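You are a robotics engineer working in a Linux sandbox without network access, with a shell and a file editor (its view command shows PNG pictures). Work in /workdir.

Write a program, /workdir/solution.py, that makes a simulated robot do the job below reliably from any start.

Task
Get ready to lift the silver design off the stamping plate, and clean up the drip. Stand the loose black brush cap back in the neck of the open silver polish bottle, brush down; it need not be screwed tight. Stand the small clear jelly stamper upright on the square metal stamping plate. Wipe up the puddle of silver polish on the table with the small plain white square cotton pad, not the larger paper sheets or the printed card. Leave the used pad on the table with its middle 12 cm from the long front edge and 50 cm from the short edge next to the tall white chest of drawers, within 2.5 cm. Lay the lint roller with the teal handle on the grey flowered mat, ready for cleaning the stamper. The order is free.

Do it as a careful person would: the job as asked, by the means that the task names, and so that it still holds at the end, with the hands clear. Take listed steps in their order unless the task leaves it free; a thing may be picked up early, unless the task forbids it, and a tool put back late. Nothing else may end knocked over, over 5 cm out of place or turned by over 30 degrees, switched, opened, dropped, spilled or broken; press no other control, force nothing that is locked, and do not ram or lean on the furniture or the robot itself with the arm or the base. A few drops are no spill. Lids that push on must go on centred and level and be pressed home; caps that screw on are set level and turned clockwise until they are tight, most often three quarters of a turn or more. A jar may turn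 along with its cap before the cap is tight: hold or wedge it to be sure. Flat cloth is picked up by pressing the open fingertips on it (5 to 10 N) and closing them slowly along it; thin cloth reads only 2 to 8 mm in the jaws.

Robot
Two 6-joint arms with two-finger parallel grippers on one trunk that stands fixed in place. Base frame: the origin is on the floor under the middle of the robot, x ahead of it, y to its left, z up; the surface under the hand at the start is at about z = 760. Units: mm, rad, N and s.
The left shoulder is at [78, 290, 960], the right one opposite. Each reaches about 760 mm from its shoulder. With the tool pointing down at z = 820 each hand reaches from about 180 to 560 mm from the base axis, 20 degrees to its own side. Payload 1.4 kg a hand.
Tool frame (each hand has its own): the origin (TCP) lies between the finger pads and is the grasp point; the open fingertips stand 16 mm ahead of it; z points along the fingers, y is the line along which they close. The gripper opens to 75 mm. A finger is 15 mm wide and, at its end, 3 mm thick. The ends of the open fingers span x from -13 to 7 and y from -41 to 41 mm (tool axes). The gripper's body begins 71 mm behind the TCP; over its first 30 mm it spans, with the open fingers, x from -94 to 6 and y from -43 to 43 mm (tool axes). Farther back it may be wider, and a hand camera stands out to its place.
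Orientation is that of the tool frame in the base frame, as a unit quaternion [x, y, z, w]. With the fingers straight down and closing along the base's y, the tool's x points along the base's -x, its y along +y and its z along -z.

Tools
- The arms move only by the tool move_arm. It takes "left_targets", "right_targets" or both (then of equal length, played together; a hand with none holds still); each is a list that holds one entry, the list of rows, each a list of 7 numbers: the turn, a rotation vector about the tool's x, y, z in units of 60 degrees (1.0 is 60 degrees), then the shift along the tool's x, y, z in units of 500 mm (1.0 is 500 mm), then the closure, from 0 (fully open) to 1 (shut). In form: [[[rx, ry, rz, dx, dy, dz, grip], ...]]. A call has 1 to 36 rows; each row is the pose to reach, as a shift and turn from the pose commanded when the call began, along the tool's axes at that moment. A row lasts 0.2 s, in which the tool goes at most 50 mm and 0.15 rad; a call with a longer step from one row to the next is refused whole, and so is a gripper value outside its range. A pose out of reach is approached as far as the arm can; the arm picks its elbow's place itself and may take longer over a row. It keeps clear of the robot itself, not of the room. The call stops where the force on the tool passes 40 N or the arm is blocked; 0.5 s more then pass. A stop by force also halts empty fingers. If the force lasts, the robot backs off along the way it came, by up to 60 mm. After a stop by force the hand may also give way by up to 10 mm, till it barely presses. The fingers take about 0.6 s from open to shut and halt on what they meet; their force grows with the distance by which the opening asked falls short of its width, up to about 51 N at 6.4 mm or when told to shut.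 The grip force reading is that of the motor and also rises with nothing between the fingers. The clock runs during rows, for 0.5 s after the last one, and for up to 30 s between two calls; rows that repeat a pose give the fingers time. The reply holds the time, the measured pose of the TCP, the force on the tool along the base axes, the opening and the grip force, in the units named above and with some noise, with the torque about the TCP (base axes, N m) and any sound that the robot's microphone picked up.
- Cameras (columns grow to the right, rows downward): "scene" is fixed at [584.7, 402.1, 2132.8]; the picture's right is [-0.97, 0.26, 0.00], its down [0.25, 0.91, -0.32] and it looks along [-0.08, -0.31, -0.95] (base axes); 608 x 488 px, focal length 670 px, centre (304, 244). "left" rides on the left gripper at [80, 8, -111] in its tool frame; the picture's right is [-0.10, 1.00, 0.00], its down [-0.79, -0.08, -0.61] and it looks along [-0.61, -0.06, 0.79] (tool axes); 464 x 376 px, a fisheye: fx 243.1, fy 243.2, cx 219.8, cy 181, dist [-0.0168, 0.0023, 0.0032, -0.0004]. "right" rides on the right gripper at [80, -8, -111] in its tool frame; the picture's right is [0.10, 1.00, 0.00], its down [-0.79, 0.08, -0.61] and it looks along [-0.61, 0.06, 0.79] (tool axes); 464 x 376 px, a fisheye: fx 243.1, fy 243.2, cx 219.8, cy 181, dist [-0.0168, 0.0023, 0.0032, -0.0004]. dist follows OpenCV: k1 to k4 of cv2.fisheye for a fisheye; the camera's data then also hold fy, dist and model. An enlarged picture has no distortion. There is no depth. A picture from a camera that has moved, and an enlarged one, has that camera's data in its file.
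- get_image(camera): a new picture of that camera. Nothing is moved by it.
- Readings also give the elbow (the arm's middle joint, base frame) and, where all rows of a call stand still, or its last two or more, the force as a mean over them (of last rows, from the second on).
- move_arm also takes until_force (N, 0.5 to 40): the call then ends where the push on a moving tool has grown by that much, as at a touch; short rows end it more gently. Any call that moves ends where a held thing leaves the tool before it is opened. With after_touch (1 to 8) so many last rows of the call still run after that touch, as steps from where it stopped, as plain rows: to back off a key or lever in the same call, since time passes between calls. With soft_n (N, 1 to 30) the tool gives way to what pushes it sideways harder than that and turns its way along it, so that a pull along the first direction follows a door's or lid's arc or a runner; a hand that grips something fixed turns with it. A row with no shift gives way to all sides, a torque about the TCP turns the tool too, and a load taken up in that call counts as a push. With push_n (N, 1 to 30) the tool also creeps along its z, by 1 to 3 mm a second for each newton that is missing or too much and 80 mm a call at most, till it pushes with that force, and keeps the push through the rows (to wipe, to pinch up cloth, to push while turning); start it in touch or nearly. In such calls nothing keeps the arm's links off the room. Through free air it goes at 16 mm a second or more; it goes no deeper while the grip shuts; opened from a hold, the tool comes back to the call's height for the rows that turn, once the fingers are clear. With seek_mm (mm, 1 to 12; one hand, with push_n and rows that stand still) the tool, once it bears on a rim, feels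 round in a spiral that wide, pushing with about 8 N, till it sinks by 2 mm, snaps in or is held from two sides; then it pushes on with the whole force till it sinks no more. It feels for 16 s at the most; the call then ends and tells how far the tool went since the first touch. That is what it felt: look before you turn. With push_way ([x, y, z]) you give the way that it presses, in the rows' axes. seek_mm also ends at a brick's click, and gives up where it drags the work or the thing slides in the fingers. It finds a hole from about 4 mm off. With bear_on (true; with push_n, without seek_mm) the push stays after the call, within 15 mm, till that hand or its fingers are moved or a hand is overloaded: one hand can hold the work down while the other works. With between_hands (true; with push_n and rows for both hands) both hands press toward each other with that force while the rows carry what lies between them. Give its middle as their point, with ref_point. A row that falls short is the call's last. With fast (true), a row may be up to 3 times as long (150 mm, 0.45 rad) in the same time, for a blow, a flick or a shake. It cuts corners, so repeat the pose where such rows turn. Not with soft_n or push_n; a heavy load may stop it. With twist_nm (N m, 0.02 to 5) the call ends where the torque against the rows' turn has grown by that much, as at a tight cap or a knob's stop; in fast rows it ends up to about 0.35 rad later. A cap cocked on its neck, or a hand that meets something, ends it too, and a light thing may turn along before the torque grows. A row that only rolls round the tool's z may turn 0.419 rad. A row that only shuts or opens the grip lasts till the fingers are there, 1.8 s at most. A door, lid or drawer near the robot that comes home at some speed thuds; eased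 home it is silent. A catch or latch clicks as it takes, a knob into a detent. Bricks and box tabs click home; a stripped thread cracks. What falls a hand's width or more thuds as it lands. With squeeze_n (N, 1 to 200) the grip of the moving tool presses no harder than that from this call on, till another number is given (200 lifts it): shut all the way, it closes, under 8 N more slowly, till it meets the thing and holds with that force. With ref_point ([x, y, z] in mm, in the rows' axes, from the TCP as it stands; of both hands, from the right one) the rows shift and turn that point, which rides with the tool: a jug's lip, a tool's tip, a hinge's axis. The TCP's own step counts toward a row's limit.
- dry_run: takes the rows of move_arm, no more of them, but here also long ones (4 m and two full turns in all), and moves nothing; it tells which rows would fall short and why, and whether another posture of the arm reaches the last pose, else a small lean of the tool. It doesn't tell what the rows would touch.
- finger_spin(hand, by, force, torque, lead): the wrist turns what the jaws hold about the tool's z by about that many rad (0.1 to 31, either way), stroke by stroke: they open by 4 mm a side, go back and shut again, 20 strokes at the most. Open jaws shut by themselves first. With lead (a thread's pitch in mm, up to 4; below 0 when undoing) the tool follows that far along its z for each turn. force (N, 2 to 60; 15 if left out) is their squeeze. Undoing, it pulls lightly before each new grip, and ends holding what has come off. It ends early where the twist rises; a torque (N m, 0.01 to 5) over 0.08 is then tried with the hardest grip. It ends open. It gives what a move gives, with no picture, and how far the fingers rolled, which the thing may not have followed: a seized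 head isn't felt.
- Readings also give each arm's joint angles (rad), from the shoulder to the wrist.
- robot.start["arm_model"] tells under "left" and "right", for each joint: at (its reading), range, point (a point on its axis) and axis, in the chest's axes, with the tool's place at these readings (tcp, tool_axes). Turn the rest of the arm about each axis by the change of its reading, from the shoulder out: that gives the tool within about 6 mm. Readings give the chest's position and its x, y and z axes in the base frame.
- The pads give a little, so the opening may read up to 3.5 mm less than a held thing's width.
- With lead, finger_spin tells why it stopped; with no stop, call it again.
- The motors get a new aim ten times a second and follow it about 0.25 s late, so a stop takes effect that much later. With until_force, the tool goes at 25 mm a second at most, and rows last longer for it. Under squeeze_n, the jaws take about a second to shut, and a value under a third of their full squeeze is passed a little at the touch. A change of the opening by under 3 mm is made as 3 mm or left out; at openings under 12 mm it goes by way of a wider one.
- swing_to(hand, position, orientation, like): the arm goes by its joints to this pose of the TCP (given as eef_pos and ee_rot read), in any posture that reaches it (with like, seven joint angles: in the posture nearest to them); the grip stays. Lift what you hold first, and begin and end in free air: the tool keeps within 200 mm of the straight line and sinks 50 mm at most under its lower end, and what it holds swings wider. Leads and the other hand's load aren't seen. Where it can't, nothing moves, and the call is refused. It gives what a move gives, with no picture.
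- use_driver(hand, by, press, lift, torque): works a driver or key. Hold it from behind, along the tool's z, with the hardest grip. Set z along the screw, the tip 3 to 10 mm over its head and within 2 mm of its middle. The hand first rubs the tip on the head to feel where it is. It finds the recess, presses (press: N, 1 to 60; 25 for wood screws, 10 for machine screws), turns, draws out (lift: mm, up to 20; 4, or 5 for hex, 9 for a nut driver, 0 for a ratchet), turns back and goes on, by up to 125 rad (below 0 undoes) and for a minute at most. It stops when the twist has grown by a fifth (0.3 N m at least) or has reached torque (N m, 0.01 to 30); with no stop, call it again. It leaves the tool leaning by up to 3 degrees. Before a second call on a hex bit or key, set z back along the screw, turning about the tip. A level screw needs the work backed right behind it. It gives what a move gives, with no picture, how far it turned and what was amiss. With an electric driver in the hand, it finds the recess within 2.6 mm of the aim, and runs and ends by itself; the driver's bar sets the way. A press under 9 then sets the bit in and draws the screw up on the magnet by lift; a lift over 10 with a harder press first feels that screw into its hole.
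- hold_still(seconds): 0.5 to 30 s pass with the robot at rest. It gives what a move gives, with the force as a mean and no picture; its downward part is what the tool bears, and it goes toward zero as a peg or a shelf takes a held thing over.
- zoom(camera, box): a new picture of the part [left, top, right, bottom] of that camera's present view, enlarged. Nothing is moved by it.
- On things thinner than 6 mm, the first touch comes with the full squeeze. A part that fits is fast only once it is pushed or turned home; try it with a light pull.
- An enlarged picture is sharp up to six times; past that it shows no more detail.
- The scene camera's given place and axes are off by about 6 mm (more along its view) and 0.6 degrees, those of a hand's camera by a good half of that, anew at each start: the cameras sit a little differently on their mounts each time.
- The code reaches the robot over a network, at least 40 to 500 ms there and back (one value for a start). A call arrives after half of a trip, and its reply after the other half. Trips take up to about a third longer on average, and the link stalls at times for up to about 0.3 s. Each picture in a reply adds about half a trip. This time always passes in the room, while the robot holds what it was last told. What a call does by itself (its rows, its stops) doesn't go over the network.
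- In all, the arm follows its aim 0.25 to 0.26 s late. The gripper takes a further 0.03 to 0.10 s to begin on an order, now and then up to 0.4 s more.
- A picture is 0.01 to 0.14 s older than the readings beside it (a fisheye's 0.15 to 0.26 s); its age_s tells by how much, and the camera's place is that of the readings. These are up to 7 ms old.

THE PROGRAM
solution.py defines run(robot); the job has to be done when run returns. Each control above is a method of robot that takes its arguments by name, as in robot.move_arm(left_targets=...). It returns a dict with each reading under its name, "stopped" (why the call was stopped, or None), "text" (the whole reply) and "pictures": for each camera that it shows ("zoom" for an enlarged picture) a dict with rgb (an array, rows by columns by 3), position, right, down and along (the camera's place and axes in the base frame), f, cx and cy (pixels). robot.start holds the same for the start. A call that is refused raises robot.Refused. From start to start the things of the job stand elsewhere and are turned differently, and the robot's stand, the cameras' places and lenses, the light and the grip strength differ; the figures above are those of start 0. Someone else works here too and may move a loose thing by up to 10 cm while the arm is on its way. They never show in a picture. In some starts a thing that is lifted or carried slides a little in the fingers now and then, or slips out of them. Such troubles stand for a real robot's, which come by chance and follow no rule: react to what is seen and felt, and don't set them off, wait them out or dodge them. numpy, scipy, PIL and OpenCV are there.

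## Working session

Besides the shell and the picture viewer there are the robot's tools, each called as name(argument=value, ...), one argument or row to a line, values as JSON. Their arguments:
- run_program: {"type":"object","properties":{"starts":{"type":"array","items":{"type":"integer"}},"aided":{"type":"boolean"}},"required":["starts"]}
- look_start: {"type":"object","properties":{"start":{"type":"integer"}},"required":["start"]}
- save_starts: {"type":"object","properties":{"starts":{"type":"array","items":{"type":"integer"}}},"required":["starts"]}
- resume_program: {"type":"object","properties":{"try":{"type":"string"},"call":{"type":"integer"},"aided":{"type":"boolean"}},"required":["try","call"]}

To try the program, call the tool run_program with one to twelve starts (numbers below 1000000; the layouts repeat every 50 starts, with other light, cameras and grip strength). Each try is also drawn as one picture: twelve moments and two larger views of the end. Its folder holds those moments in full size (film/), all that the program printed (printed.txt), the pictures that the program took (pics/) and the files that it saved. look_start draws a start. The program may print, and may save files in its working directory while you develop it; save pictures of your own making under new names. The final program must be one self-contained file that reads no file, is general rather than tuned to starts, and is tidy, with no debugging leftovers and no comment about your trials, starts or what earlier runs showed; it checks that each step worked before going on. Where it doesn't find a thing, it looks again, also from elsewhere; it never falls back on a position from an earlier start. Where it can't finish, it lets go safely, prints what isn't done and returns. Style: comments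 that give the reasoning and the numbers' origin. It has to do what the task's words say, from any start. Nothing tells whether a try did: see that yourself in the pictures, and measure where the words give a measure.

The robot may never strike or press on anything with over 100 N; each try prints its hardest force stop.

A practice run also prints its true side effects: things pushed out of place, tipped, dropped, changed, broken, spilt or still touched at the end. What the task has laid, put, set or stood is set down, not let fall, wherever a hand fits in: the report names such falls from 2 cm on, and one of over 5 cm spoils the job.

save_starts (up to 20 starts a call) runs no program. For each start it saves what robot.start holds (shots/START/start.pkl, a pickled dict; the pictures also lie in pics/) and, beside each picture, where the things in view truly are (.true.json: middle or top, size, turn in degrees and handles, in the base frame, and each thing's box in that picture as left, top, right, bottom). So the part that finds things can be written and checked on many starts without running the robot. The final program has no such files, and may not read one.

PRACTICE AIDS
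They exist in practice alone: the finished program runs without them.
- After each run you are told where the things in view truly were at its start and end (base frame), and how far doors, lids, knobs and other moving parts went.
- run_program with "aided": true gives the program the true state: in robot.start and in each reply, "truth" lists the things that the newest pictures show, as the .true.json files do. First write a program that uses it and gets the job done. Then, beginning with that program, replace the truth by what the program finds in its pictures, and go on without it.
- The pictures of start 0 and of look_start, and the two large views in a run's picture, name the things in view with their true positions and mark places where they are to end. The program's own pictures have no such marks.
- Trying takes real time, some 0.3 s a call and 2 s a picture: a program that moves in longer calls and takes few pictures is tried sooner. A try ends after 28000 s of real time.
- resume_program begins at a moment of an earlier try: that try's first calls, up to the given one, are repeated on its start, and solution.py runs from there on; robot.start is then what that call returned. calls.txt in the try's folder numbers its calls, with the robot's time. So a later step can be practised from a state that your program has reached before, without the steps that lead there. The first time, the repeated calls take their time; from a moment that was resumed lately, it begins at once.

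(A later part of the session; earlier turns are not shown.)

run_program(
  starts=[522,523,524,525,526,527,528,529,530,531,538,539],
)

```text
start 522: the program ran to its end; ended at 708 s after 497 calls; force stops 0; side effects: none; picture: runs/082_start522/film.png
truly, at the start (base frame, mm): polish brush cap middle [591.0, 85.0, 770.0], turned 32.0 degrees; silver stamping polish middle [485.0, 152.0, 785.0], turned 31.0 degrees; jelly stamper middle [655.0, 254.0, 784.0], turned -150.0 degrees; penguin stamping plate middle [589.0, 112.0, 762.0], turned 126.0 degrees; cotton pad middle [350.0, -50.0, 761.0], its own corners [[319.0, -27.0, 761.0], [327.0, -81.0, 761.0], [381.0, -73.0, 761.0], [373.0, -19.0, 761.0]], 100% lying open; table front strip top [305.0, 100.0, 760.0], turned -90.0 degrees; lint roller middle [362.0, 355.0, 783.0], turned -33.0 degrees; flowered work mat middle [598.0, 100.0, 761.0], turned -90.0 degrees; sticky roll middle [405.0, 327.0, 783.0], turned to -0.0 degrees (shut 0.0, open 360.0); practice nail on the grey stand middle [483.0, 215.0, 778.0], turned -78.0 degrees; practice nail on the white stand middle [490.0, 270.0, 778.0], turned -95.0 degrees; practice nail on the pink stand middle [500.0, 355.0, 777.0], turned -86.0 degrees; polish brush cap middle [505.0, -155.0, 798.0], turned -115.0 degrees; practice nail on the black stand middle [550.0, 275.0, 778.0], turned -104.0 degrees; blue stamping polish middle [505.0, -155.0, 783.0], turned -115.0 degrees; practice nail on the yellow stand middle [505.0, 415.0, 777.0], turned -68.0 degrees
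truly, at the end (base frame, mm): polish brush cap middle [485.0, 153.0, 804.0], turned 77.0 degrees; silver stamping polish middle [485.0, 153.0, 785.0], turned 36.0 degrees; jelly stamper middle [587.0, 112.0, 785.0], turned -150.0 degrees; penguin stamping plate middle [589.0, 112.0, 762.0], turned 126.0 degrees; cotton pad middle [315.0, -157.0, 761.0], its own corners [[289.0, -129.0, 761.0], [288.0, -184.0, 761.0], [343.0, -184.0, 761.0], [343.0, -130.0, 761.0]], 100% lying open; table front strip top [305.0, 100.0, 760.0], turned -90.0 degrees; lint roller middle [521.0, 23.0, 784.0], turned -89.0 degrees; flowered work mat middle [598.0, 100.0, 761.0], turned -90.0 degrees
truly, parts that move: sticky roll turns from 0 (shut) to 360 (open) degrees: -0 at the start, -0.9 to 0.2 on the way, 0.2 at the end; jelly stamper head slides from 0 (shut) to 4 (open) mm: -0 at the start, -0 to -0 on the way, -0 at the end
All steps are done.

start 523: the program ran to its end; ended at 593 s after 420 calls; force stops 0; side effects: none; picture: runs/082_start523/film.png
truly, at the start (base frame, mm): polish brush cap middle [541.0, 85.0, 770.0], turned 32.0 degrees; silver stamping polish middle [503.0, -32.0, 785.0], turned -21.0 degrees; jelly stamper middle [545.0, 206.0, 784.0], turned 37.0 degrees; penguin stamping plate middle [539.0, 112.0, 762.0], turned 126.0 degrees; cotton pad middle [300.0, -50.0, 761.0], its own corners [[269.0, -27.0, 761.0], [277.0, -81.0, 761.0], [331.0, -73.0, 761.0], [323.0, -19.0, 761.0]], 100% lying open; table front strip top [255.0, 100.0, 760.0], turned -90.0 degrees; lint roller middle [314.0, 434.0, 783.0], turned -60.0 degrees; flowered work mat middle [548.0, 100.0, 761.0], turned -90.0 degrees; sticky roll middle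 [340.0, 390.0, 783.0], turned to -0.0 degrees (shut 0.0, open 360.0); practice nail on the grey stand middle [433.0, 215.0, 778.0], turned -78.0 degrees; practice nail on the white stand middle [440.0, 270.0, 778.0], turned -95.0 degrees; polish brush cap middle [455.0, -155.0, 798.0], turned -115.0 degrees; practice nail on the pink stand middle [450.0, 355.0, 777.0], turned -86.0 degrees; practice nail on the black stand middle [500.0, 275.0, 778.0], turned -104.0 degrees; blue stamping polish middle [455.0, -155.0, 783.0], turned -115.0 degrees; practice nail on the yellow stand middle [455.0, 415.0, 777.0], turned -68.0 degrees
truly, at the end (base frame, mm): polish brush cap middle [502.0, -31.0, 804.0], turned -103.0 degrees; silver stamping polish middle [502.0, -31.0, 785.0], turned -21.0 degrees; jelly stamper middle [539.0, 114.0, 785.0], turned 12.0 degrees; penguin stamping plate middle [540.0, 112.0, 762.0], turned 127.0 degrees; cotton pad middle [256.0, -152.0, 761.0], its own corners [[225.0, -129.0, 761.0], [234.0, -183.0, 761.0], [288.0, -173.0, 761.0], [279.0, -120.0, 761.0]], 100% lying open; table front strip top [255.0, 100.0, 760.0], turned -90.0 degrees; lint roller middle [537.0, 209.0, 784.0], turned -142.0 degrees; flowered work mat middle [547.0, 101.0, 761.0], turned -90.0 degrees; practice nail on the yellow stand middle [455.0, 415.0, 777.0], turned -68.0 degrees; practice nail on the pink stand middle [450.0, 355.0, 777.0], turned -86.0 degrees; dotting tool middle [462.0, 481.0, 764.0], turned -4.0 degrees; clean-up brush middle [465.0, 523.0, 764.0], turned 3.0 degrees; polish brush cap middle [470.0, -280.0, 798.0], turned -59.0 degrees; practice nail on the white stand middle [440.0, 270.0, 778.0], turned -95.0 degrees
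truly, parts that move: sticky roll turns from 0 (shut) to 360 (open) degrees: -0 at the start, -1.8 to 3.1 on the way, -1 at the end; jelly stamper head slides from 0 (shut) to 4 (open) mm: -0 at the start, -0 to -0 on the way, -0 at the end; dispenser lid turns from 0 (shut) to 125 (open) degrees: 0 at the start, 0 to 0 on the way, 0 at the end; dispenser dish slides from 0 (shut) to 6 (open) mm: -0 at the start, -0 to -0 on the way, -0 at the end
All steps are done.

start 524: the program ran to its end; ended at 597 s after 385 calls; force stops 0; side effects: none; picture: runs/082_start524/film.png
truly, at the start (base frame, mm): polish brush cap middle [591.0, 85.0, 770.0], turned 32.0 degrees; silver stamping polish middle [493.0, 8.0, 785.0], turned 27.0 degrees; jelly stamper middle [648.0, 195.0, 784.0], turned 144.0 degrees; penguin stamping plate middle [589.0, 112.0, 762.0], turned 126.0 degrees; cotton pad middle [350.0, -50.0, 761.0], its own corners [[319.0, -27.0, 761.0], [327.0, -81.0, 761.0], [381.0, -73.0, 761.0], [373.0, -19.0, 761.0]], 100% lying open; table front strip top [305.0, 100.0, 760.0], turned -90.0 degrees; lint roller middle [280.0, 494.0, 783.0], turned 147.0 degrees; flowered work mat middle [598.0, 100.0, 761.0], turned -90.0 degrees; polish brush cap middle [505.0, -155.0, 798.0], turned -115.0 degrees; practice nail on the grey stand middle [483.0, 215.0, 778.0], turned -78.0 degrees; practice nail on the white stand middle [490.0, 270.0, 778.0], turned -95.0 degrees; blue stamping polish middle [505.0, -155.0, 783.0], turned -115.0 degrees; polish brush cap middle [515.0, -215.0, 798.0], turned -101.0 degrees; white stamping polish middle [515.0, -215.0, 783.0], turned -101.0 degrees; polish brush cap middle [575.0, -160.0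, 798.0], turned -87.0 degrees; practice nail on the black stand middle [550.0, 275.0, 778.0], turned -104.0 degrees
truly, at the end (base frame, mm): polish brush cap middle [495.0, 7.0, 804.0], turned -103.0 degrees; silver stamping polish middle [495.0, 7.0, 785.0], turned 27.0 degrees; jelly stamper middle [594.0, 110.0, 785.0], turned 144.0 degrees; penguin stamping plate middle [591.0, 110.0, 762.0], turned 126.0 degrees; cotton pad middle [308.0, -149.0, 761.0], its own corners [[276.0, -128.0, 761.0], [287.0, -181.0, 761.0], [340.0, -170.0, 761.0], [328.0, -117.0, 761.0]], 100% lying open; table front strip top [305.0, 100.0, 760.0], turned -90.0 degrees; lint roller middle [565.0, 186.0, 784.0], turned 46.0 degrees; flowered work mat middle [601.0, 98.0, 761.0], turned -90.0 degrees
truly, parts that move: sticky roll turns from 0 (shut) to 360 (open) degrees: -0 at the start, -0.3 to 2.8 on the way, -0.3 at the end; jelly stamper head slides from 0 (shut) to 4 (open) mm: -0 at the start, -0 to -0 on the way, -0 at the end
All steps are done.

start 525: the program ran to its end; ended at 756 s after 514 calls; force stops 0; side effects: none; picture: runs/082_start525/film.png
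truly, at the start (base frame, mm): polish brush cap middle [591.0, -15.0, 770.0], turned 32.0 degrees; silver stamping polish middle [549.0, -90.0, 785.0], turned -42.0 degrees; jelly stamper middle [528.0, 65.0, 784.0], turned -178.0 degrees; penguin stamping plate middle [589.0, 12.0, 762.0], turned 126.0 degrees; cotton pad middle [350.0, -150.0, 761.0], its own corners [[319.0, -127.0, 761.0], [327.0, -181.0, 761.0], [381.0, -173.0, 761.0], [373.0, -119.0, 761.0]], 100% lying open; table front strip top [305.0, 0.0, 760.0], turned -90.0 degrees; lint roller middle [404.0, 277.0, 783.0], turned 77.0 degrees; flowered work mat middle [598.0, 0.0, 761.0], turned -90.0 degrees; practice nail on the grey stand middle [483.0, 115.0, 778.0], turned -78.0 degrees; practice nail on the white stand middle [490.0, 170.0, 778.0], turned -95.0 degrees; polish brush cap middle [505.0, -255.0, 798.0], turned -115.0 degrees; sticky roll middle [415.0, 328.0, 783.0], turned to -0.0 degrees (shut 0.0, open 360.0); practice nail on the pink stand middle [500.0, 255.0, 777.0], turned -86.0 degrees; blue stamping polish middle [505.0, -255.0, 783.0], turned -115.0 degrees; polish brush cap middle [515.0, -315.0, 798.0], turned -101.0 degrees; practice nail on the black stand middle [550.0, 175.0, 778.0], turned -104.0 degrees
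truly, at the end (base frame, mm): polish brush cap middle [549.0, -90.0, 804.0], turned -49.0 degrees; silver stamping polish middle [549.0, -90.0, 785.0], turned -42.0 degrees; jelly stamper middle [590.0, 11.0, 785.0], turned -170.0 degrees; penguin stamping plate middle [589.0, 12.0, 762.0], turned 126.0 degrees; cotton pad middle [310.0, -247.0, 761.0], its own corners [[277.0, -229.0, 761.0], [291.0, -280.0, 761.0], [343.0, -266.0, 761.0], [330.0, -214.0, 761.0]], 100% lying open; table front strip top [305.0, 0.0, 760.0], turned -90.0 degrees; lint roller middle [571.0, 94.0, 784.0], turned 39.0 degrees; flowered work mat middle [598.0, 0.0, 761.0], turned -90.0 degrees
truly, parts that move: sticky roll turns from 0 (shut) to 360 (open) degrees: -0 at the start, -3.6 to -0 on the way, -2.1 at the end; jelly stamper head slides from 0 (shut) to 4 (open) mm: -0 at the start, -0 to -0 on the way, -0 at the end; dispenser lid turns from 0 (shut) to 125 (open) degrees: 0 at the start, 0 to 0 on the way, 0 at the end
All steps are done.

start 526: the program ran to its end; ended at 778 s after 508 calls; force stops 0; side effects: none; picture: runs/082_start526/film.png
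truly, at the start (base frame, mm): polish brush cap middle [641.0, 36.0, 770.0], turned 32.0 degrees; silver stamping polish middle [590.0, -94.0, 785.0], turned -56.0 degrees; jelly stamper middle [714.0, 201.0, 784.0], turned 151.0 degrees; penguin stamping plate middle [639.0, 62.0, 762.0], turned 127.0 degrees; cotton pad middle [400.0, -100.0, 761.0], its own corners [[369.0, -77.0, 761.0], [377.0, -131.0, 761.0], [431.0, -123.0, 761.0], [423.0, -69.0, 761.0]], 100% lying open; table front strip top [355.0, 50.0, 760.0], turned -90.0 degrees; lint roller middle [382.0, 189.0, 783.0], turned -149.0 degrees; flowered work mat middle [648.0, 50.0, 761.0], turned -90.0 degrees; sticky roll middle [338.0, 163.0, 783.0], turned to -0.0 degrees (shut 0.0, open 360.0); practice nail on the grey stand middle [533.0, 165.0, 778.0], turned -78.0 degrees; practice nail on the white stand middle [540.0, 220.0, 778.0], turned -95.0 degrees; polish brush cap middle [555.0, -205.0, 798.0], turned -115.0 degrees; practice nail on the pink stand middle [550.0, 305.0, 777.0], turned -86.0 degrees; practice nail on the black stand middle [600.0, 225.0, 778.0], turned -104.0 degrees; blue stamping polish middle [555.0, -205.0, 783.0], turned -115.0 degrees; polish brush cap middle [565.0, -265.0, 798.0], turned -101.0 degrees
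truly, at the end (base frame, mm): polish brush cap middle [586.0, -99.0, 804.0], turned -44.0 degrees; silver stamping polish middle [586.0, -99.0, 785.0], turned -55.0 degrees; jelly stamper middle [637.0, 63.0, 785.0], turned 146.0 degrees; penguin stamping plate middle [638.0, 61.0, 762.0], turned 127.0 degrees; cotton pad middle [350.0, -203.0, 761.0], its own corners [[322.0, -177.0, 761.0], [324.0, -231.0, 761.0], [378.0, -230.0, 761.0], [376.0, -175.0, 761.0]], 100% lying open; table front strip top [355.0, 50.0, 760.0], turned -90.0 degrees; lint roller middle [570.0, 37.0, 784.0], turned -97.0 degrees; flowered work mat middle [647.0, 50.0, 761.0], turned -90.0 degrees
truly, parts that move: sticky roll turns from 0 (shut) to 360 (open) degrees: -0 at the start, -8.6 to 0.7 on the way, -8.5 at the end; jelly stamper head slides from 0 (shut) to 4 (open) mm: -0 at the start, -0 to -0 on the way, -0 at the end; dispenser lid turns from 0 (shut) to 125 (open) degrees: 0 at the start, 0 to 0 on the way, 0 at the end; dryer fan turns from 0 (shut) to 360 (open) degrees: 0 at the start, 0 to 0 on the way, 0 at the end
All steps are done.

start 527: the program ran to its end; ended at 678 s after 516 calls; force stops 0; side effects: none; picture: runs/082_start527/film.png
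truly, at the start (base frame, mm): polish brush cap middle [591.0, -15.0, 770.0], turned 32.0 degrees; silver stamping polish middle [503.0, -7.0, 785.0], turned 52.0 degrees; jelly stamper middle [707.0, 96.0, 784.0], turned -23.0 degrees; penguin stamping plate middle [589.0, 12.0, 762.0], turned 126.0 degrees; cotton pad middle [350.0, -150.0, 761.0], its own corners [[319.0, -127.0, 761.0], [327.0, -181.0, 761.0], [381.0, -173.0, 761.0], [373.0, -119.0, 761.0]], 100% lying open; table front strip top [305.0, 0.0, 760.0], turned -90.0 degrees; lint roller middle [403.0, 368.0, 783.0], turned 113.0 degrees; flowered work mat middle [598.0, 0.0, 761.0], turned -90.0 degrees; polish brush cap middle [505.0, -255.0, 798.0], turned -115.0 degrees; practice nail on the grey stand middle [483.0, 115.0, 778.0], turned -78.0 degrees; blue stamping polish middle [505.0, -255.0, 783.0], turned -115.0 degrees; polish brush cap middle [515.0, -315.0, 798.0], turned -101.0 degrees; practice nail on the white stand middle [490.0, 170.0, 778.0], turned -95.0 degrees; polish brush cap middle [575.0, -260.0, 798.0], turned -87.0 degrees; white stamping polish middle [515.0, -315.0, 783.0], turned -101.0 degrees; polish brush cap middle [520.0, -380.0, 798.0], turned -59.0 degrees
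truly, at the end (base frame, mm): polish brush cap middle [502.0, -6.0, 804.0], turned 118.0 degrees; silver stamping polish middle [502.0, -6.0, 785.0], turned 54.0 degrees; jelly stamper middle [589.0, 11.0, 785.0], turned -8.0 degrees; penguin stamping plate middle [589.0, 12.0, 762.0], turned 126.0 degrees; cotton pad middle [308.0, -254.0, 761.0], its own corners [[276.0, -233.0, 761.0], [286.0, -286.0, 761.0], [340.0, -275.0, 761.0], [330.0, -223.0, 761.0]], 100% lying open; table front strip top [305.0, 0.0, 760.0], turned -90.0 degrees; lint roller middle [588.0, 103.0, 784.0], turned 32.0 degrees; flowered work mat middle [598.0, 0.0, 761.0], turned -90.0 degrees; polish brush cap middle [520.0, -380.0, 798.0], turned -59.0 degrees
truly, parts that move: sticky roll turns from 0 (shut) to 360 (open) degrees: -0 at the start, -1.2 to 0.1 on the way, -1.2 at the end; jelly stamper head slides from 0 (shut) to 4 (open) mm: -0 at the start, -0 to -0 on the way, -0 at the end; dryer fan turns from 0 (shut) to 360 (open) degrees: 0 at the start, 0 to 0 on the way, 0 at the end
All steps are done.

start 528: the program ran to its end; ended at 566 s after 377 calls; force stops 0; side effects: none; picture: runs/082_start528/film.png
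truly, at the start (base frame, mm): polish brush cap middle [541.0, 85.0, 770.0], turned 32.0 degrees; silver stamping polish middle [427.0, -50.0, 785.0], turned 145.0 degrees; jelly stamper middle [608.0, 229.0, 784.0], turned 129.0 degrees; penguin stamping plate middle [539.0, 112.0, 762.0], turned 126.0 degrees; cotton pad middle [300.0, -50.0, 761.0], its own corners [[269.0, -27.0, 761.0], [277.0, -81.0, 761.0], [331.0, -73.0, 761.0], [323.0, -19.0, 761.0]], 100% lying open; table front strip top [255.0, 100.0, 760.0], turned -90.0 degrees; lint roller middle [296.0, 246.0, 783.0], turned 140.0 degrees; flowered work mat middle [548.0, 100.0, 761.0], turned -90.0 degrees; sticky roll middle [257.0, 278.0, 783.0], turned to -0.0 degrees (shut 0.0, open 360.0); practice nail on the grey stand middle [433.0, 215.0, 778.0], turned -78.0 degrees; polish brush cap middle [455.0, -155.0, 798.0], turned -115.0 degrees; practice nail on the white stand middle [440.0, 270.0, 778.0], turned -95.0 degrees; blue stamping polish middle [455.0, -155.0, 783.0], turned -115.0 degrees; polish brush cap middle [465.0, -215.0, 798.0], turned -101.0 degrees; practice nail on the black stand middle [500.0, 275.0, 778.0], turned -104.0 degrees; practice nail on the pink stand middle [450.0, 355.0, 777.0], turned -86.0 degrees
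truly, at the end (base frame, mm): polish brush cap middle [427.0, -49.0, 804.0], turned -112.0 degrees; silver stamping polish middle [427.0, -49.0, 785.0], turned 145.0 degrees; jelly stamper middle [539.0, 113.0, 785.0], turned 117.0 degrees; penguin stamping plate middle [539.0, 112.0, 762.0], turned 127.0 degrees; cotton pad middle [247.0, -154.0, 761.0], its own corners [[218.0, -129.0, 761.0], [223.0, -184.0, 761.0], [277.0, -179.0, 761.0], [272.0, -124.0, 761.0]], 100% lying open; table front strip top [255.0, 100.0, 760.0], turned -90.0 degrees; lint roller middle [536.0, 211.0, 784.0], turned -142.0 degrees; flowered work mat middle [548.0, 100.0, 761.0], turned -90.0 degrees; practice nail on the yellow stand middle [455.0, 415.0, 777.0], turned -68.0 degrees; practice nail on the pink stand middle [450.0, 355.0, 777.0], turned -86.0 degrees; dotting tool middle [462.0, 481.0, 764.0], turned -4.0 degrees; clean-up brush middle [465.0, 523.0, 764.0], turned 3.0 degrees; polish brush cap middle [470.0, -280.0, 798.0], turned -59.0 degrees; practice nail on the white stand middle [440.0, 270.0, 778.0], turned -95.0 degrees
truly, parts that move: sticky roll turns from 0 (shut) to 360 (open) degrees: -0 at the start, -1 to 2.2 on the way, 1.9 at the end; jelly stamper head slides from 0 (shut) to 4 (open) mm: -0 at the start, -0 to -0 on the way, -0 at the end; dryer fan turns from 0 (shut) to 360 (open) degrees: 0 at the start, 0 to 0 on the way, 0 at the end
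Could not stand the stamper on the plate this time: the stamper is not where it was
All steps are done.

start 529: the program ran to its end; ended at 973 s after 553 calls; force stops 0; side effects: none; picture: runs/082_start529/film.png
truly, at the start (base frame, mm): polish brush cap middle [591.0, 35.0, 770.0], turned 32.0 degrees; silver stamping polish middle [500.0, -130.0, 785.0], turned 0.0 degrees; jelly stamper middle [705.0, 187.0, 784.0], turned 176.0 degrees; penguin stamping plate middle [589.0, 62.0, 762.0], turned 126.0 degrees; cotton pad middle [350.0, -100.0, 761.0], its own corners [[319.0, -77.0, 761.0], [327.0, -131.0, 761.0], [381.0, -123.0, 761.0], [373.0, -69.0, 761.0]], 100% lying open; table front strip top [305.0, 50.0, 760.0], turned -90.0 degrees; lint roller middle [411.0, 400.0, 783.0], turned 91.0 degrees; flowered work mat middle [598.0, 50.0, 761.0], turned -90.0 degrees; practice nail on the grey stand middle [483.0, 165.0, 778.0], turned -78.0 degrees; practice nail on the white stand middle [490.0, 220.0, 778.0], turned -95.0 degrees; polish brush cap middle [505.0, -205.0, 798.0], turned -115.0 degrees; blue stamping polish middle [505.0, -205.0, 783.0], turned -115.0 degrees; practice nail on the pink stand middle [500.0, 305.0, 777.0], turned -86.0 degrees; polish brush cap middle [515.0, -265.0, 798.0], turned -101.0 degrees; practice nail on the black stand middle [550.0, 225.0, 778.0], turned -104.0 degrees; white stamping polish middle [515.0, -265.0, 783.0], turned -101.0 degrees
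truly, at the end (base frame, mm): polish brush cap middle [499.0, -131.0, 804.0], turned -55.0 degrees; silver stamping polish middle [499.0, -131.0, 785.0], turned 0.0 degrees; jelly stamper middle [590.0, 63.0, 785.0], turned 176.0 degrees; penguin stamping plate middle [590.0, 62.0, 762.0], turned 127.0 degrees; cotton pad middle [298.0, -203.0, 761.0], its own corners [[269.0, -178.0, 761.0], [273.0, -232.0, 761.0], [328.0, -228.0, 761.0], [323.0, -173.0, 761.0]], 100% lying open; table front strip top [305.0, 50.0, 760.0], turned -90.0 degrees; lint roller middle [591.0, 149.0, 784.0], turned 30.0 degrees; flowered work mat middle [598.0, 50.0, 761.0], turned -90.0 degrees
truly, parts that move: sticky roll turns from 0 (shut) to 360 (open) degrees: -0 at the start, -8 to -0 on the way, -7.8 at the end; jelly stamper head slides from 0 (shut) to 4 (open) mm: -0 at the start, -0 to -0 on the way, -0 at the end; dryer fan turns from 0 (shut) to 360 (open) degrees: 0 at the start, 0 to 0 on the way, 0 at the end; dryer power key slides from 0 (shut) to 2 (open) mm: -0 at the start, -0 to -0 on the way, -0 at the end
All steps are done.

start 530: the program ran to its end; ended at 684 s after 523 calls; force stops 0; side effects: none; picture: runs/082_start530/film.png
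truly, at the start (base frame, mm): polish brush cap middle [641.0, 36.0, 770.0], turned 32.0 degrees; silver stamping polish middle [548.0, -46.0, 785.0], turned -168.0 degrees; jelly stamper middle [720.0, 179.0, 784.0], turned 166.0 degrees; penguin stamping plate middle [639.0, 62.0, 762.0], turned 127.0 degrees; cotton pad middle [400.0, -100.0, 761.0], its own corners [[369.0, -77.0, 761.0], [377.0, -131.0, 761.0], [431.0, -123.0, 761.0], [423.0, -69.0, 761.0]], 100% lying open; table front strip top [355.0, 50.0, 760.0], turned -90.0 degrees; lint roller middle [316.0, 410.0, 783.0], turned 14.0 degrees; flowered work mat middle [648.0, 50.0, 761.0], turned -90.0 degrees; practice nail on the grey stand middle [533.0, 165.0, 778.0], turned -78.0 degrees; practice nail on the white stand middle [540.0, 220.0, 778.0], turned -95.0 degrees; sticky roll middle [365.0, 423.0, 783.0], turned to -0.0 degrees (shut 0.0, open 360.0); polish brush cap middle [555.0, -205.0, 798.0], turned -115.0 degrees; practice nail on the pink stand middle [550.0, 305.0, 777.0], turned -86.0 degrees; practice nail on the black stand middle [600.0, 225.0, 778.0], turned -104.0 degrees; blue stamping polish middle [555.0, -205.0, 783.0], turned -115.0 degrees; polish brush cap middle [565.0, -265.0, 798.0], turned -101.0 degrees
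truly, at the end (base frame, mm): polish brush cap middle [547.0, -45.0, 804.0], turned -39.0 degrees; silver stamping polish middle [547.0, -45.0, 785.0], turned -168.0 degrees; jelly stamper middle [635.0, 61.0, 785.0], turned 158.0 degrees; penguin stamping plate middle [639.0, 63.0, 762.0], turned 126.0 degrees; cotton pad middle [354.0, -203.0, 761.0], its own corners [[319.0, -186.0, 761.0], [338.0, -238.0, 761.0], [389.0, -220.0, 761.0], [370.0, -168.0, 761.0]], 100% lying open; table front strip top [355.0, 50.0, 760.0], turned -90.0 degrees; lint roller middle [612.0, 136.0, 784.0], turned 45.0 degrees; flowered work mat middle [647.0, 51.0, 761.0], turned -90.0 degrees
truly, parts that move: sticky roll turns from 0 (shut) to 360 (open) degrees: -0 at the start, -2.9 to 1.3 on the way, -2.7 at the end; jelly stamper head slides from 0 (shut) to 4 (open) mm: -0 at the start, -0 to -0 on the way, -0 at the end
All steps are done.

start 531: the program ran to its end; ended at 769 s after 479 calls; force stops 0; side effects: none; picture: runs/082_start531/film.png
truly, at the start (base frame, mm): polish brush cap middle [591.0, 36.0, 770.0], turned 32.0 degrees; silver stamping polish middle [521.0, -11.0, 785.0], turned -39.0 degrees; jelly stamper middle [559.0, 144.0, 784.0], turned -140.0 degrees; penguin stamping plate middle [589.0, 62.0, 762.0], turned 127.0 degrees; cotton pad middle [350.0, -100.0, 761.0], its own corners [[319.0, -77.0, 761.0], [327.0, -131.0, 761.0], [381.0, -123.0, 761.0], [373.0, -69.0, 761.0]], 100% lying open; table front strip top [305.0, 50.0, 760.0], turned -90.0 degrees; lint roller middle [360.0, 316.0, 783.0], turned -28.0 degrees; flowered work mat middle [598.0, 50.0, 761.0], turned -90.0 degrees; polish brush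 cap middle [505.0, -205.0, 798.0], turned -115.0 degrees; sticky roll middle [405.0, 292.0, 783.0], turned to -0.0 degrees (shut 0.0, open 360.0); blue stamping polish middle [505.0, -205.0, 783.0], turned -115.0 degrees; polish brush cap middle [515.0, -265.0, 798.0], turned -101.0 degrees; practice nail on the grey stand middle [483.0, 165.0, 778.0], turned -78.0 degrees; practice nail on the white stand middle [490.0, 220.0, 778.0], turned -95.0 degrees; polish brush cap middle [575.0, -210.0, 798.0], turned -87.0 degrees; white stamping polish middle [515.0, -265.0, 783.0], turned -101.0 degrees
truly, at the end (base frame, mm): polish brush cap middle [520.0, -11.0, 804.0], turned 97.0 degrees; silver stamping polish middle [520.0, -11.0, 785.0], turned -39.0 degrees; jelly stamper middle [592.0, 61.0, 785.0], turned -140.0 degrees; penguin stamping plate middle [589.0, 62.0, 762.0], turned 126.0 degrees; cotton pad middle [296.0, -204.0, 761.0], its own corners [[267.0, -179.0, 761.0], [271.0, -233.0, 761.0], [325.0, -229.0, 761.0], [321.0, -175.0, 761.0]], 100% lying open; table front strip top [305.0, 50.0, 760.0], turned -90.0 degrees; lint roller middle [587.0, 154.0, 784.0], turned 30.0 degrees; flowered work mat middle [598.0, 50.0, 761.0], turned -90.0 degrees
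truly, parts that move: sticky roll turns from 0 (shut) to 360 (open) degrees: -0 at the start, -0.6 to 3.8 on the way, 3.7 at the end; jelly stamper head slides from 0 (shut) to 4 (open) mm: -0 at the start, -0 to -0 on the way, -0 at the end
All steps are done.

start 538: the program ran to its end; ended at 780 s after 585 calls; force stops 0; side effects: lint roller was dropped, not set down; lint roller was let fall 8 cm into its place; picture: runs/082_start538/film.png
truly, at the start (base frame, mm): polish brush cap middle [655.0, -110.0, 770.0], turned -13.0 degrees; silver stamping polish middle [636.0, -2.0, 785.0], turned 70.0 degrees; jelly stamper middle [706.0, 13.0, 784.0], turned -173.0 degrees; penguin stamping plate middle [672.0, -90.0, 762.0], turned 82.0 degrees; cotton pad middle [389.0, -35.0, 761.0], its own corners [[383.0, 3.0, 761.0], [350.0, -41.0, 761.0], [394.0, -74.0, 761.0], [427.0, -30.0, 761.0]], 100% lying open; table front strip top [463.0, 103.0, 760.0], turned -135.0 degrees; lint roller middle [691.0, 373.0, 783.0], turned 146.0 degrees; flowered work mat middle [670.0, -105.0, 761.0], turned -135.0 degrees; mixer cup middle [375.0, -559.0, 818.0], slid to -0.0 (shut 0.0, open 3.0); mixer power key middle [344.0, -520.0, 782.0], slid to -0.0 (shut 0.0, open 2.0); remover bottle cap middle [311.0, -679.0, 888.0], turned -147.0 degrees; polish brush cap middle [347.0, -318.0, 798.0], turned -104.0 degrees; vortex mixer middle [370.0, -554.0, 785.0], turned -135.0 degrees; gel polish bottle middle [347.0, -318.0, 783.0], turned -104.0 degrees; remover bottle middle [311.0, -679.0, 826.0], turned -147.0 degrees; polish brush cap middle [435.0, -322.0, 798.0], turned -118.0 degrees
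truly, at the end (base frame, mm): polish brush cap middle [637.0, -4.0, 804.0], turned -66.0 degrees; jelly stamper middle [672.0, -90.0, 785.0], turned 180.0 degrees; penguin stamping plate middle [672.0, -90.0, 762.0], turned 82.0 degrees; cotton pad middle [276.0, -76.0, 761.0], its own corners [[264.0, -39.0, 761.0], [239.0, -88.0, 761.0], [288.0, -112.0, 761.0], [313.0, -63.0, 761.0]], 100% lying open; table front strip top [463.0, 103.0, 760.0], turned -135.0 degrees; lint roller middle [772.0, 204.0, 783.0], turned 99.0 degrees; flowered work mat middle [670.0, -104.0, 761.0], turned -135.0 degrees; remover bottle cap middle [311.0, -679.0, 888.0], turned -147.0 degrees; mixer power key middle [344.0, -520.0, 782.0], slid to -0.0 (shut 0.0, open 2.0); mixer cup middle [375.0, -559.0, 818.0], slid to -0.0 (shut 0.0, open 3.0); remover bottle middle [311.0, -679.0, 826.0], turned -147.0 degrees; vortex mixer middle [370.0, -554.0, 785.0], turned -135.0 degrees; polish brush cap middle [347.0, -318.0, 798.0], turned -104.0 degrees; gel polish bottle middle [347.0, -318.0, 783.0], turned -104.0 degrees; polish brush cap middle [389.0, -269.0, 798.0], turned -146.0 degrees; polish brush cap middle [435.0, -322.0, 798.0], turned -118.0 degrees
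truly, parts that move: mixer cup slides from 0 (shut) to 3 (open) mm: -0 at the start, -0 to -0 on the way, -0 at the end; mixer power key slides from 0 (shut) to 2 (open) mm: -0 at the start, -0 to -0 on the way, -0 at the end; dispenser lid turns from 0 (shut) to 125 (open) degrees: 0 at the start, 0 to 0 on the way, 0 at the end; jelly stamper head slides from 0 (shut) to 4 (open) mm: -0 at the start, -0 to -0 on the way, -0 at the end; sticky roll turns from 0 (shut) to 360 (open) degrees: -0 at the start, -38.3 to -0 on the way, -38.3 at the end
Could not lay the lint roller on the mat this time: the left arm was stopped: stopped in row 21 (left hand): the held thing left the tool; the commanded pose is now the measured one
Could not lay the lint roller on the mat this time: neither arm can take the lint roller to its place
Could not lay the lint roller on the mat this time: neither arm can take the lint roller to its place
Could not lay the lint roller on the mat this time: neither arm can take the lint roller to its place
Could not lay the lint roller on the mat this time: neither arm can take the lint roller to its place
Could not lay the lint roller on the mat this time: neither arm can take the lint roller to its place
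Not done: lay the lint roller on the mat

start 539: the program ran to its end; ended at 1003 s after 698 calls; force stops 0; side effects: none; picture: runs/082_start539/film.png
truly, at the start (base frame, mm): polish brush cap middle [655.0, -110.0, 770.0], turned -13.0 degrees; silver stamping polish middle [643.0, -7.0, 785.0], turned 62.0 degrees; jelly stamper middle [728.0, -13.0, 784.0], turned -117.0 degrees; penguin stamping plate middle [672.0, -90.0, 762.0], turned 82.0 degrees; cotton pad middle [389.0, -35.0, 761.0], its own corners [[383.0, 3.0, 761.0], [350.0, -41.0, 761.0], [394.0, -74.0, 761.0], [427.0, -30.0, 761.0]], 100% lying open; table front strip top [463.0, 103.0, 760.0], turned -135.0 degrees; lint roller middle [573.0, 288.0, 783.0], turned -72.0 degrees; flowered work mat middle [670.0, -105.0, 761.0], turned -135.0 degrees; mixer cup middle [375.0, -559.0, 818.0], slid to -0.0 (shut 0.0, open 3.0); mixer power key middle [344.0, -520.0, 782.0], slid to -0.0 (shut 0.0, open 2.0); remover bottle cap middle [311.0, -679.0, 888.0], turned -147.0 degrees; polish brush cap middle [346.0, -318.0, 798.0], turned -104.0 degrees; vortex mixer middle [370.0, -554.0, 785.0], turned -135.0 degrees; remover bottle middle [311.0, -679.0, 826.0], turned -147.0 degrees; gel polish bottle middle [346.0, -318.0, 783.0], turned -104.0 degrees; polish brush cap middle [435.0, -322.0, 798.0], turned -118.0 degrees
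truly, at the end (base frame, mm): polish brush cap middle [647.0, -8.0, 804.0], turned -58.0 degrees; silver stamping polish middle [647.0, -8.0, 785.0], turned 59.0 degrees; jelly stamper middle [773.0, -46.0, 784.0], turned -117.0 degrees; penguin stamping plate middle [669.0, -92.0, 762.0], turned 81.0 degrees; cotton pad middle [283.0, -73.0, 761.0], its own corners [[277.0, -36.0, 761.0], [246.0, -81.0, 761.0], [291.0, -109.0, 761.0], [321.0, -65.0, 761.0]], 100% lying open; table front strip top [463.0, 103.0, 760.0], turned -135.0 degrees; lint roller middle [559.0, -100.0, 784.0], turned -121.0 degrees; flowered work mat middle [667.0, -106.0, 761.0], turned -135.0 degrees; mixer power key middle [344.0, -520.0, 782.0], slid to -0.0 (shut 0.0, open 2.0); mixer cup middle [375.0, -559.0, 818.0], slid to -0.0 (shut 0.0, open 3.0); vortex mixer middle [370.0, -554.0, 785.0], turned -135.0 degrees; polish brush cap middle [346.0, -318.0, 798.0], turned -104.0 degrees; gel polish bottle middle [346.0, -318.0, 783.0], turned -104.0 degrees; polish brush cap middle [389.0, -269.0, 798.0], turned -146.0 degrees; polish brush cap middle [435.0, -322.0, 798.0], turned -118.0 degrees; white stamping polish middle [389.0, -269.0, 783.0], turned -146.0 degrees
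truly, parts that move: mixer cup slides from 0 (shut) to 3 (open) mm: -0 at the start, -0 to -0 on the way, -0 at the end; mixer power key slides from 0 (shut) to 2 (open) mm: -0 at the start, -0 to -0 on the way, -0 at the end; jelly stamper head slides from 0 (shut) to 4 (open) mm: -0 at the start, -0 to -0 on the way, -0 at the end; sticky roll turns from 0 (shut) to 360 (open) degrees: -0 at the start, -0 to 19 on the way, 16.5 at the end; dispenser lid turns from 0 (shut) to 125 (open) degrees: 0 at the start, 0 to 0 on the way, 0 at the end
Could not stand the brush cap in the bottle this time: the right hand does not get to where it is sent
Could not stand the stamper on the plate this time: neither arm can take the stamper to its place
Could not stand the stamper on the plate this time: neither arm can take the stamper to its place
Could not wipe up the puddle this time: the left arm was stopped: out of reach
Could not stand the stamper on the plate this time: neither arm can take the stamper to its place
Could not stand the stamper on the plate this time: neither arm can take the stamper to its place
Could not stand the stamper on the plate this time: neither arm can take the stamper to its place
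Could not stand the stamper on the plate this time: neither arm can take the stamper to its place
Not done: stand the stamper on the plate
```

```bash
cd /workdir && python - <<'EOF'
from PIL import Image
ims=[Image.open(f'runs/082_start{s}/film.png').convert('RGB').crop((0,0,1280,600)) for s in (538,539)]
o=Image.new('RGB',(1280,1200));o.paste(ims[0],(0,0));o.paste(ims[1],(0,600));o.save('v/a.png')
EOF
```

```text
(no output)
```

View /workdir/v/a.png

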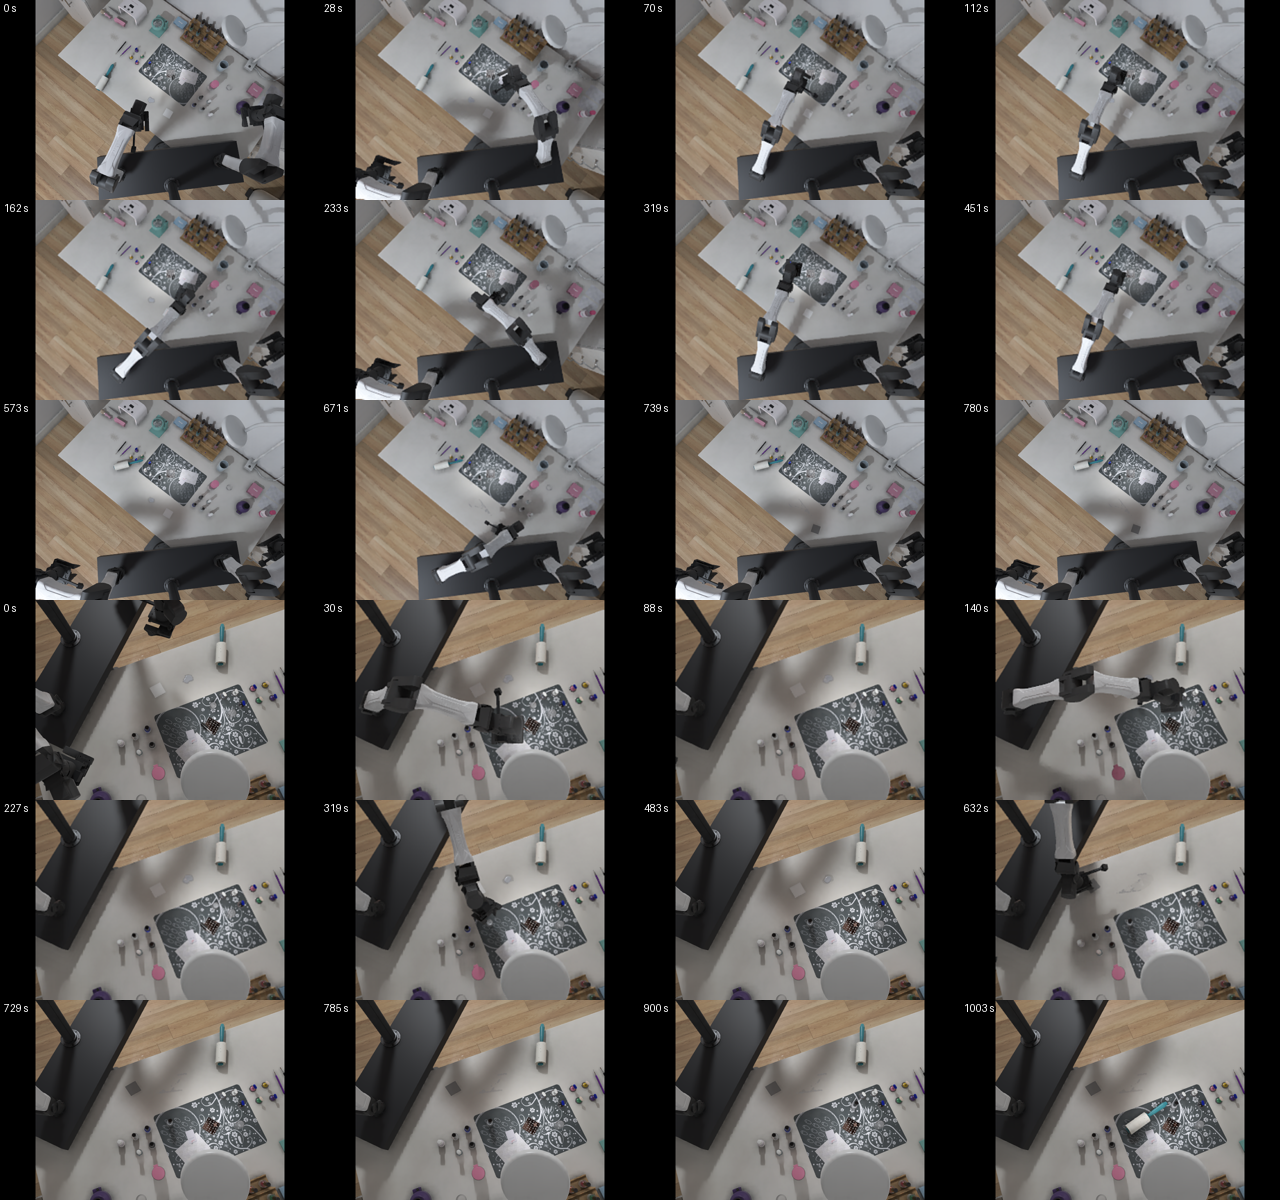

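```bash
cd /workdir && cmp solution.py solution_080.py && echo same && wc -l solution.py
```

```text
same
2230 solution.py
```

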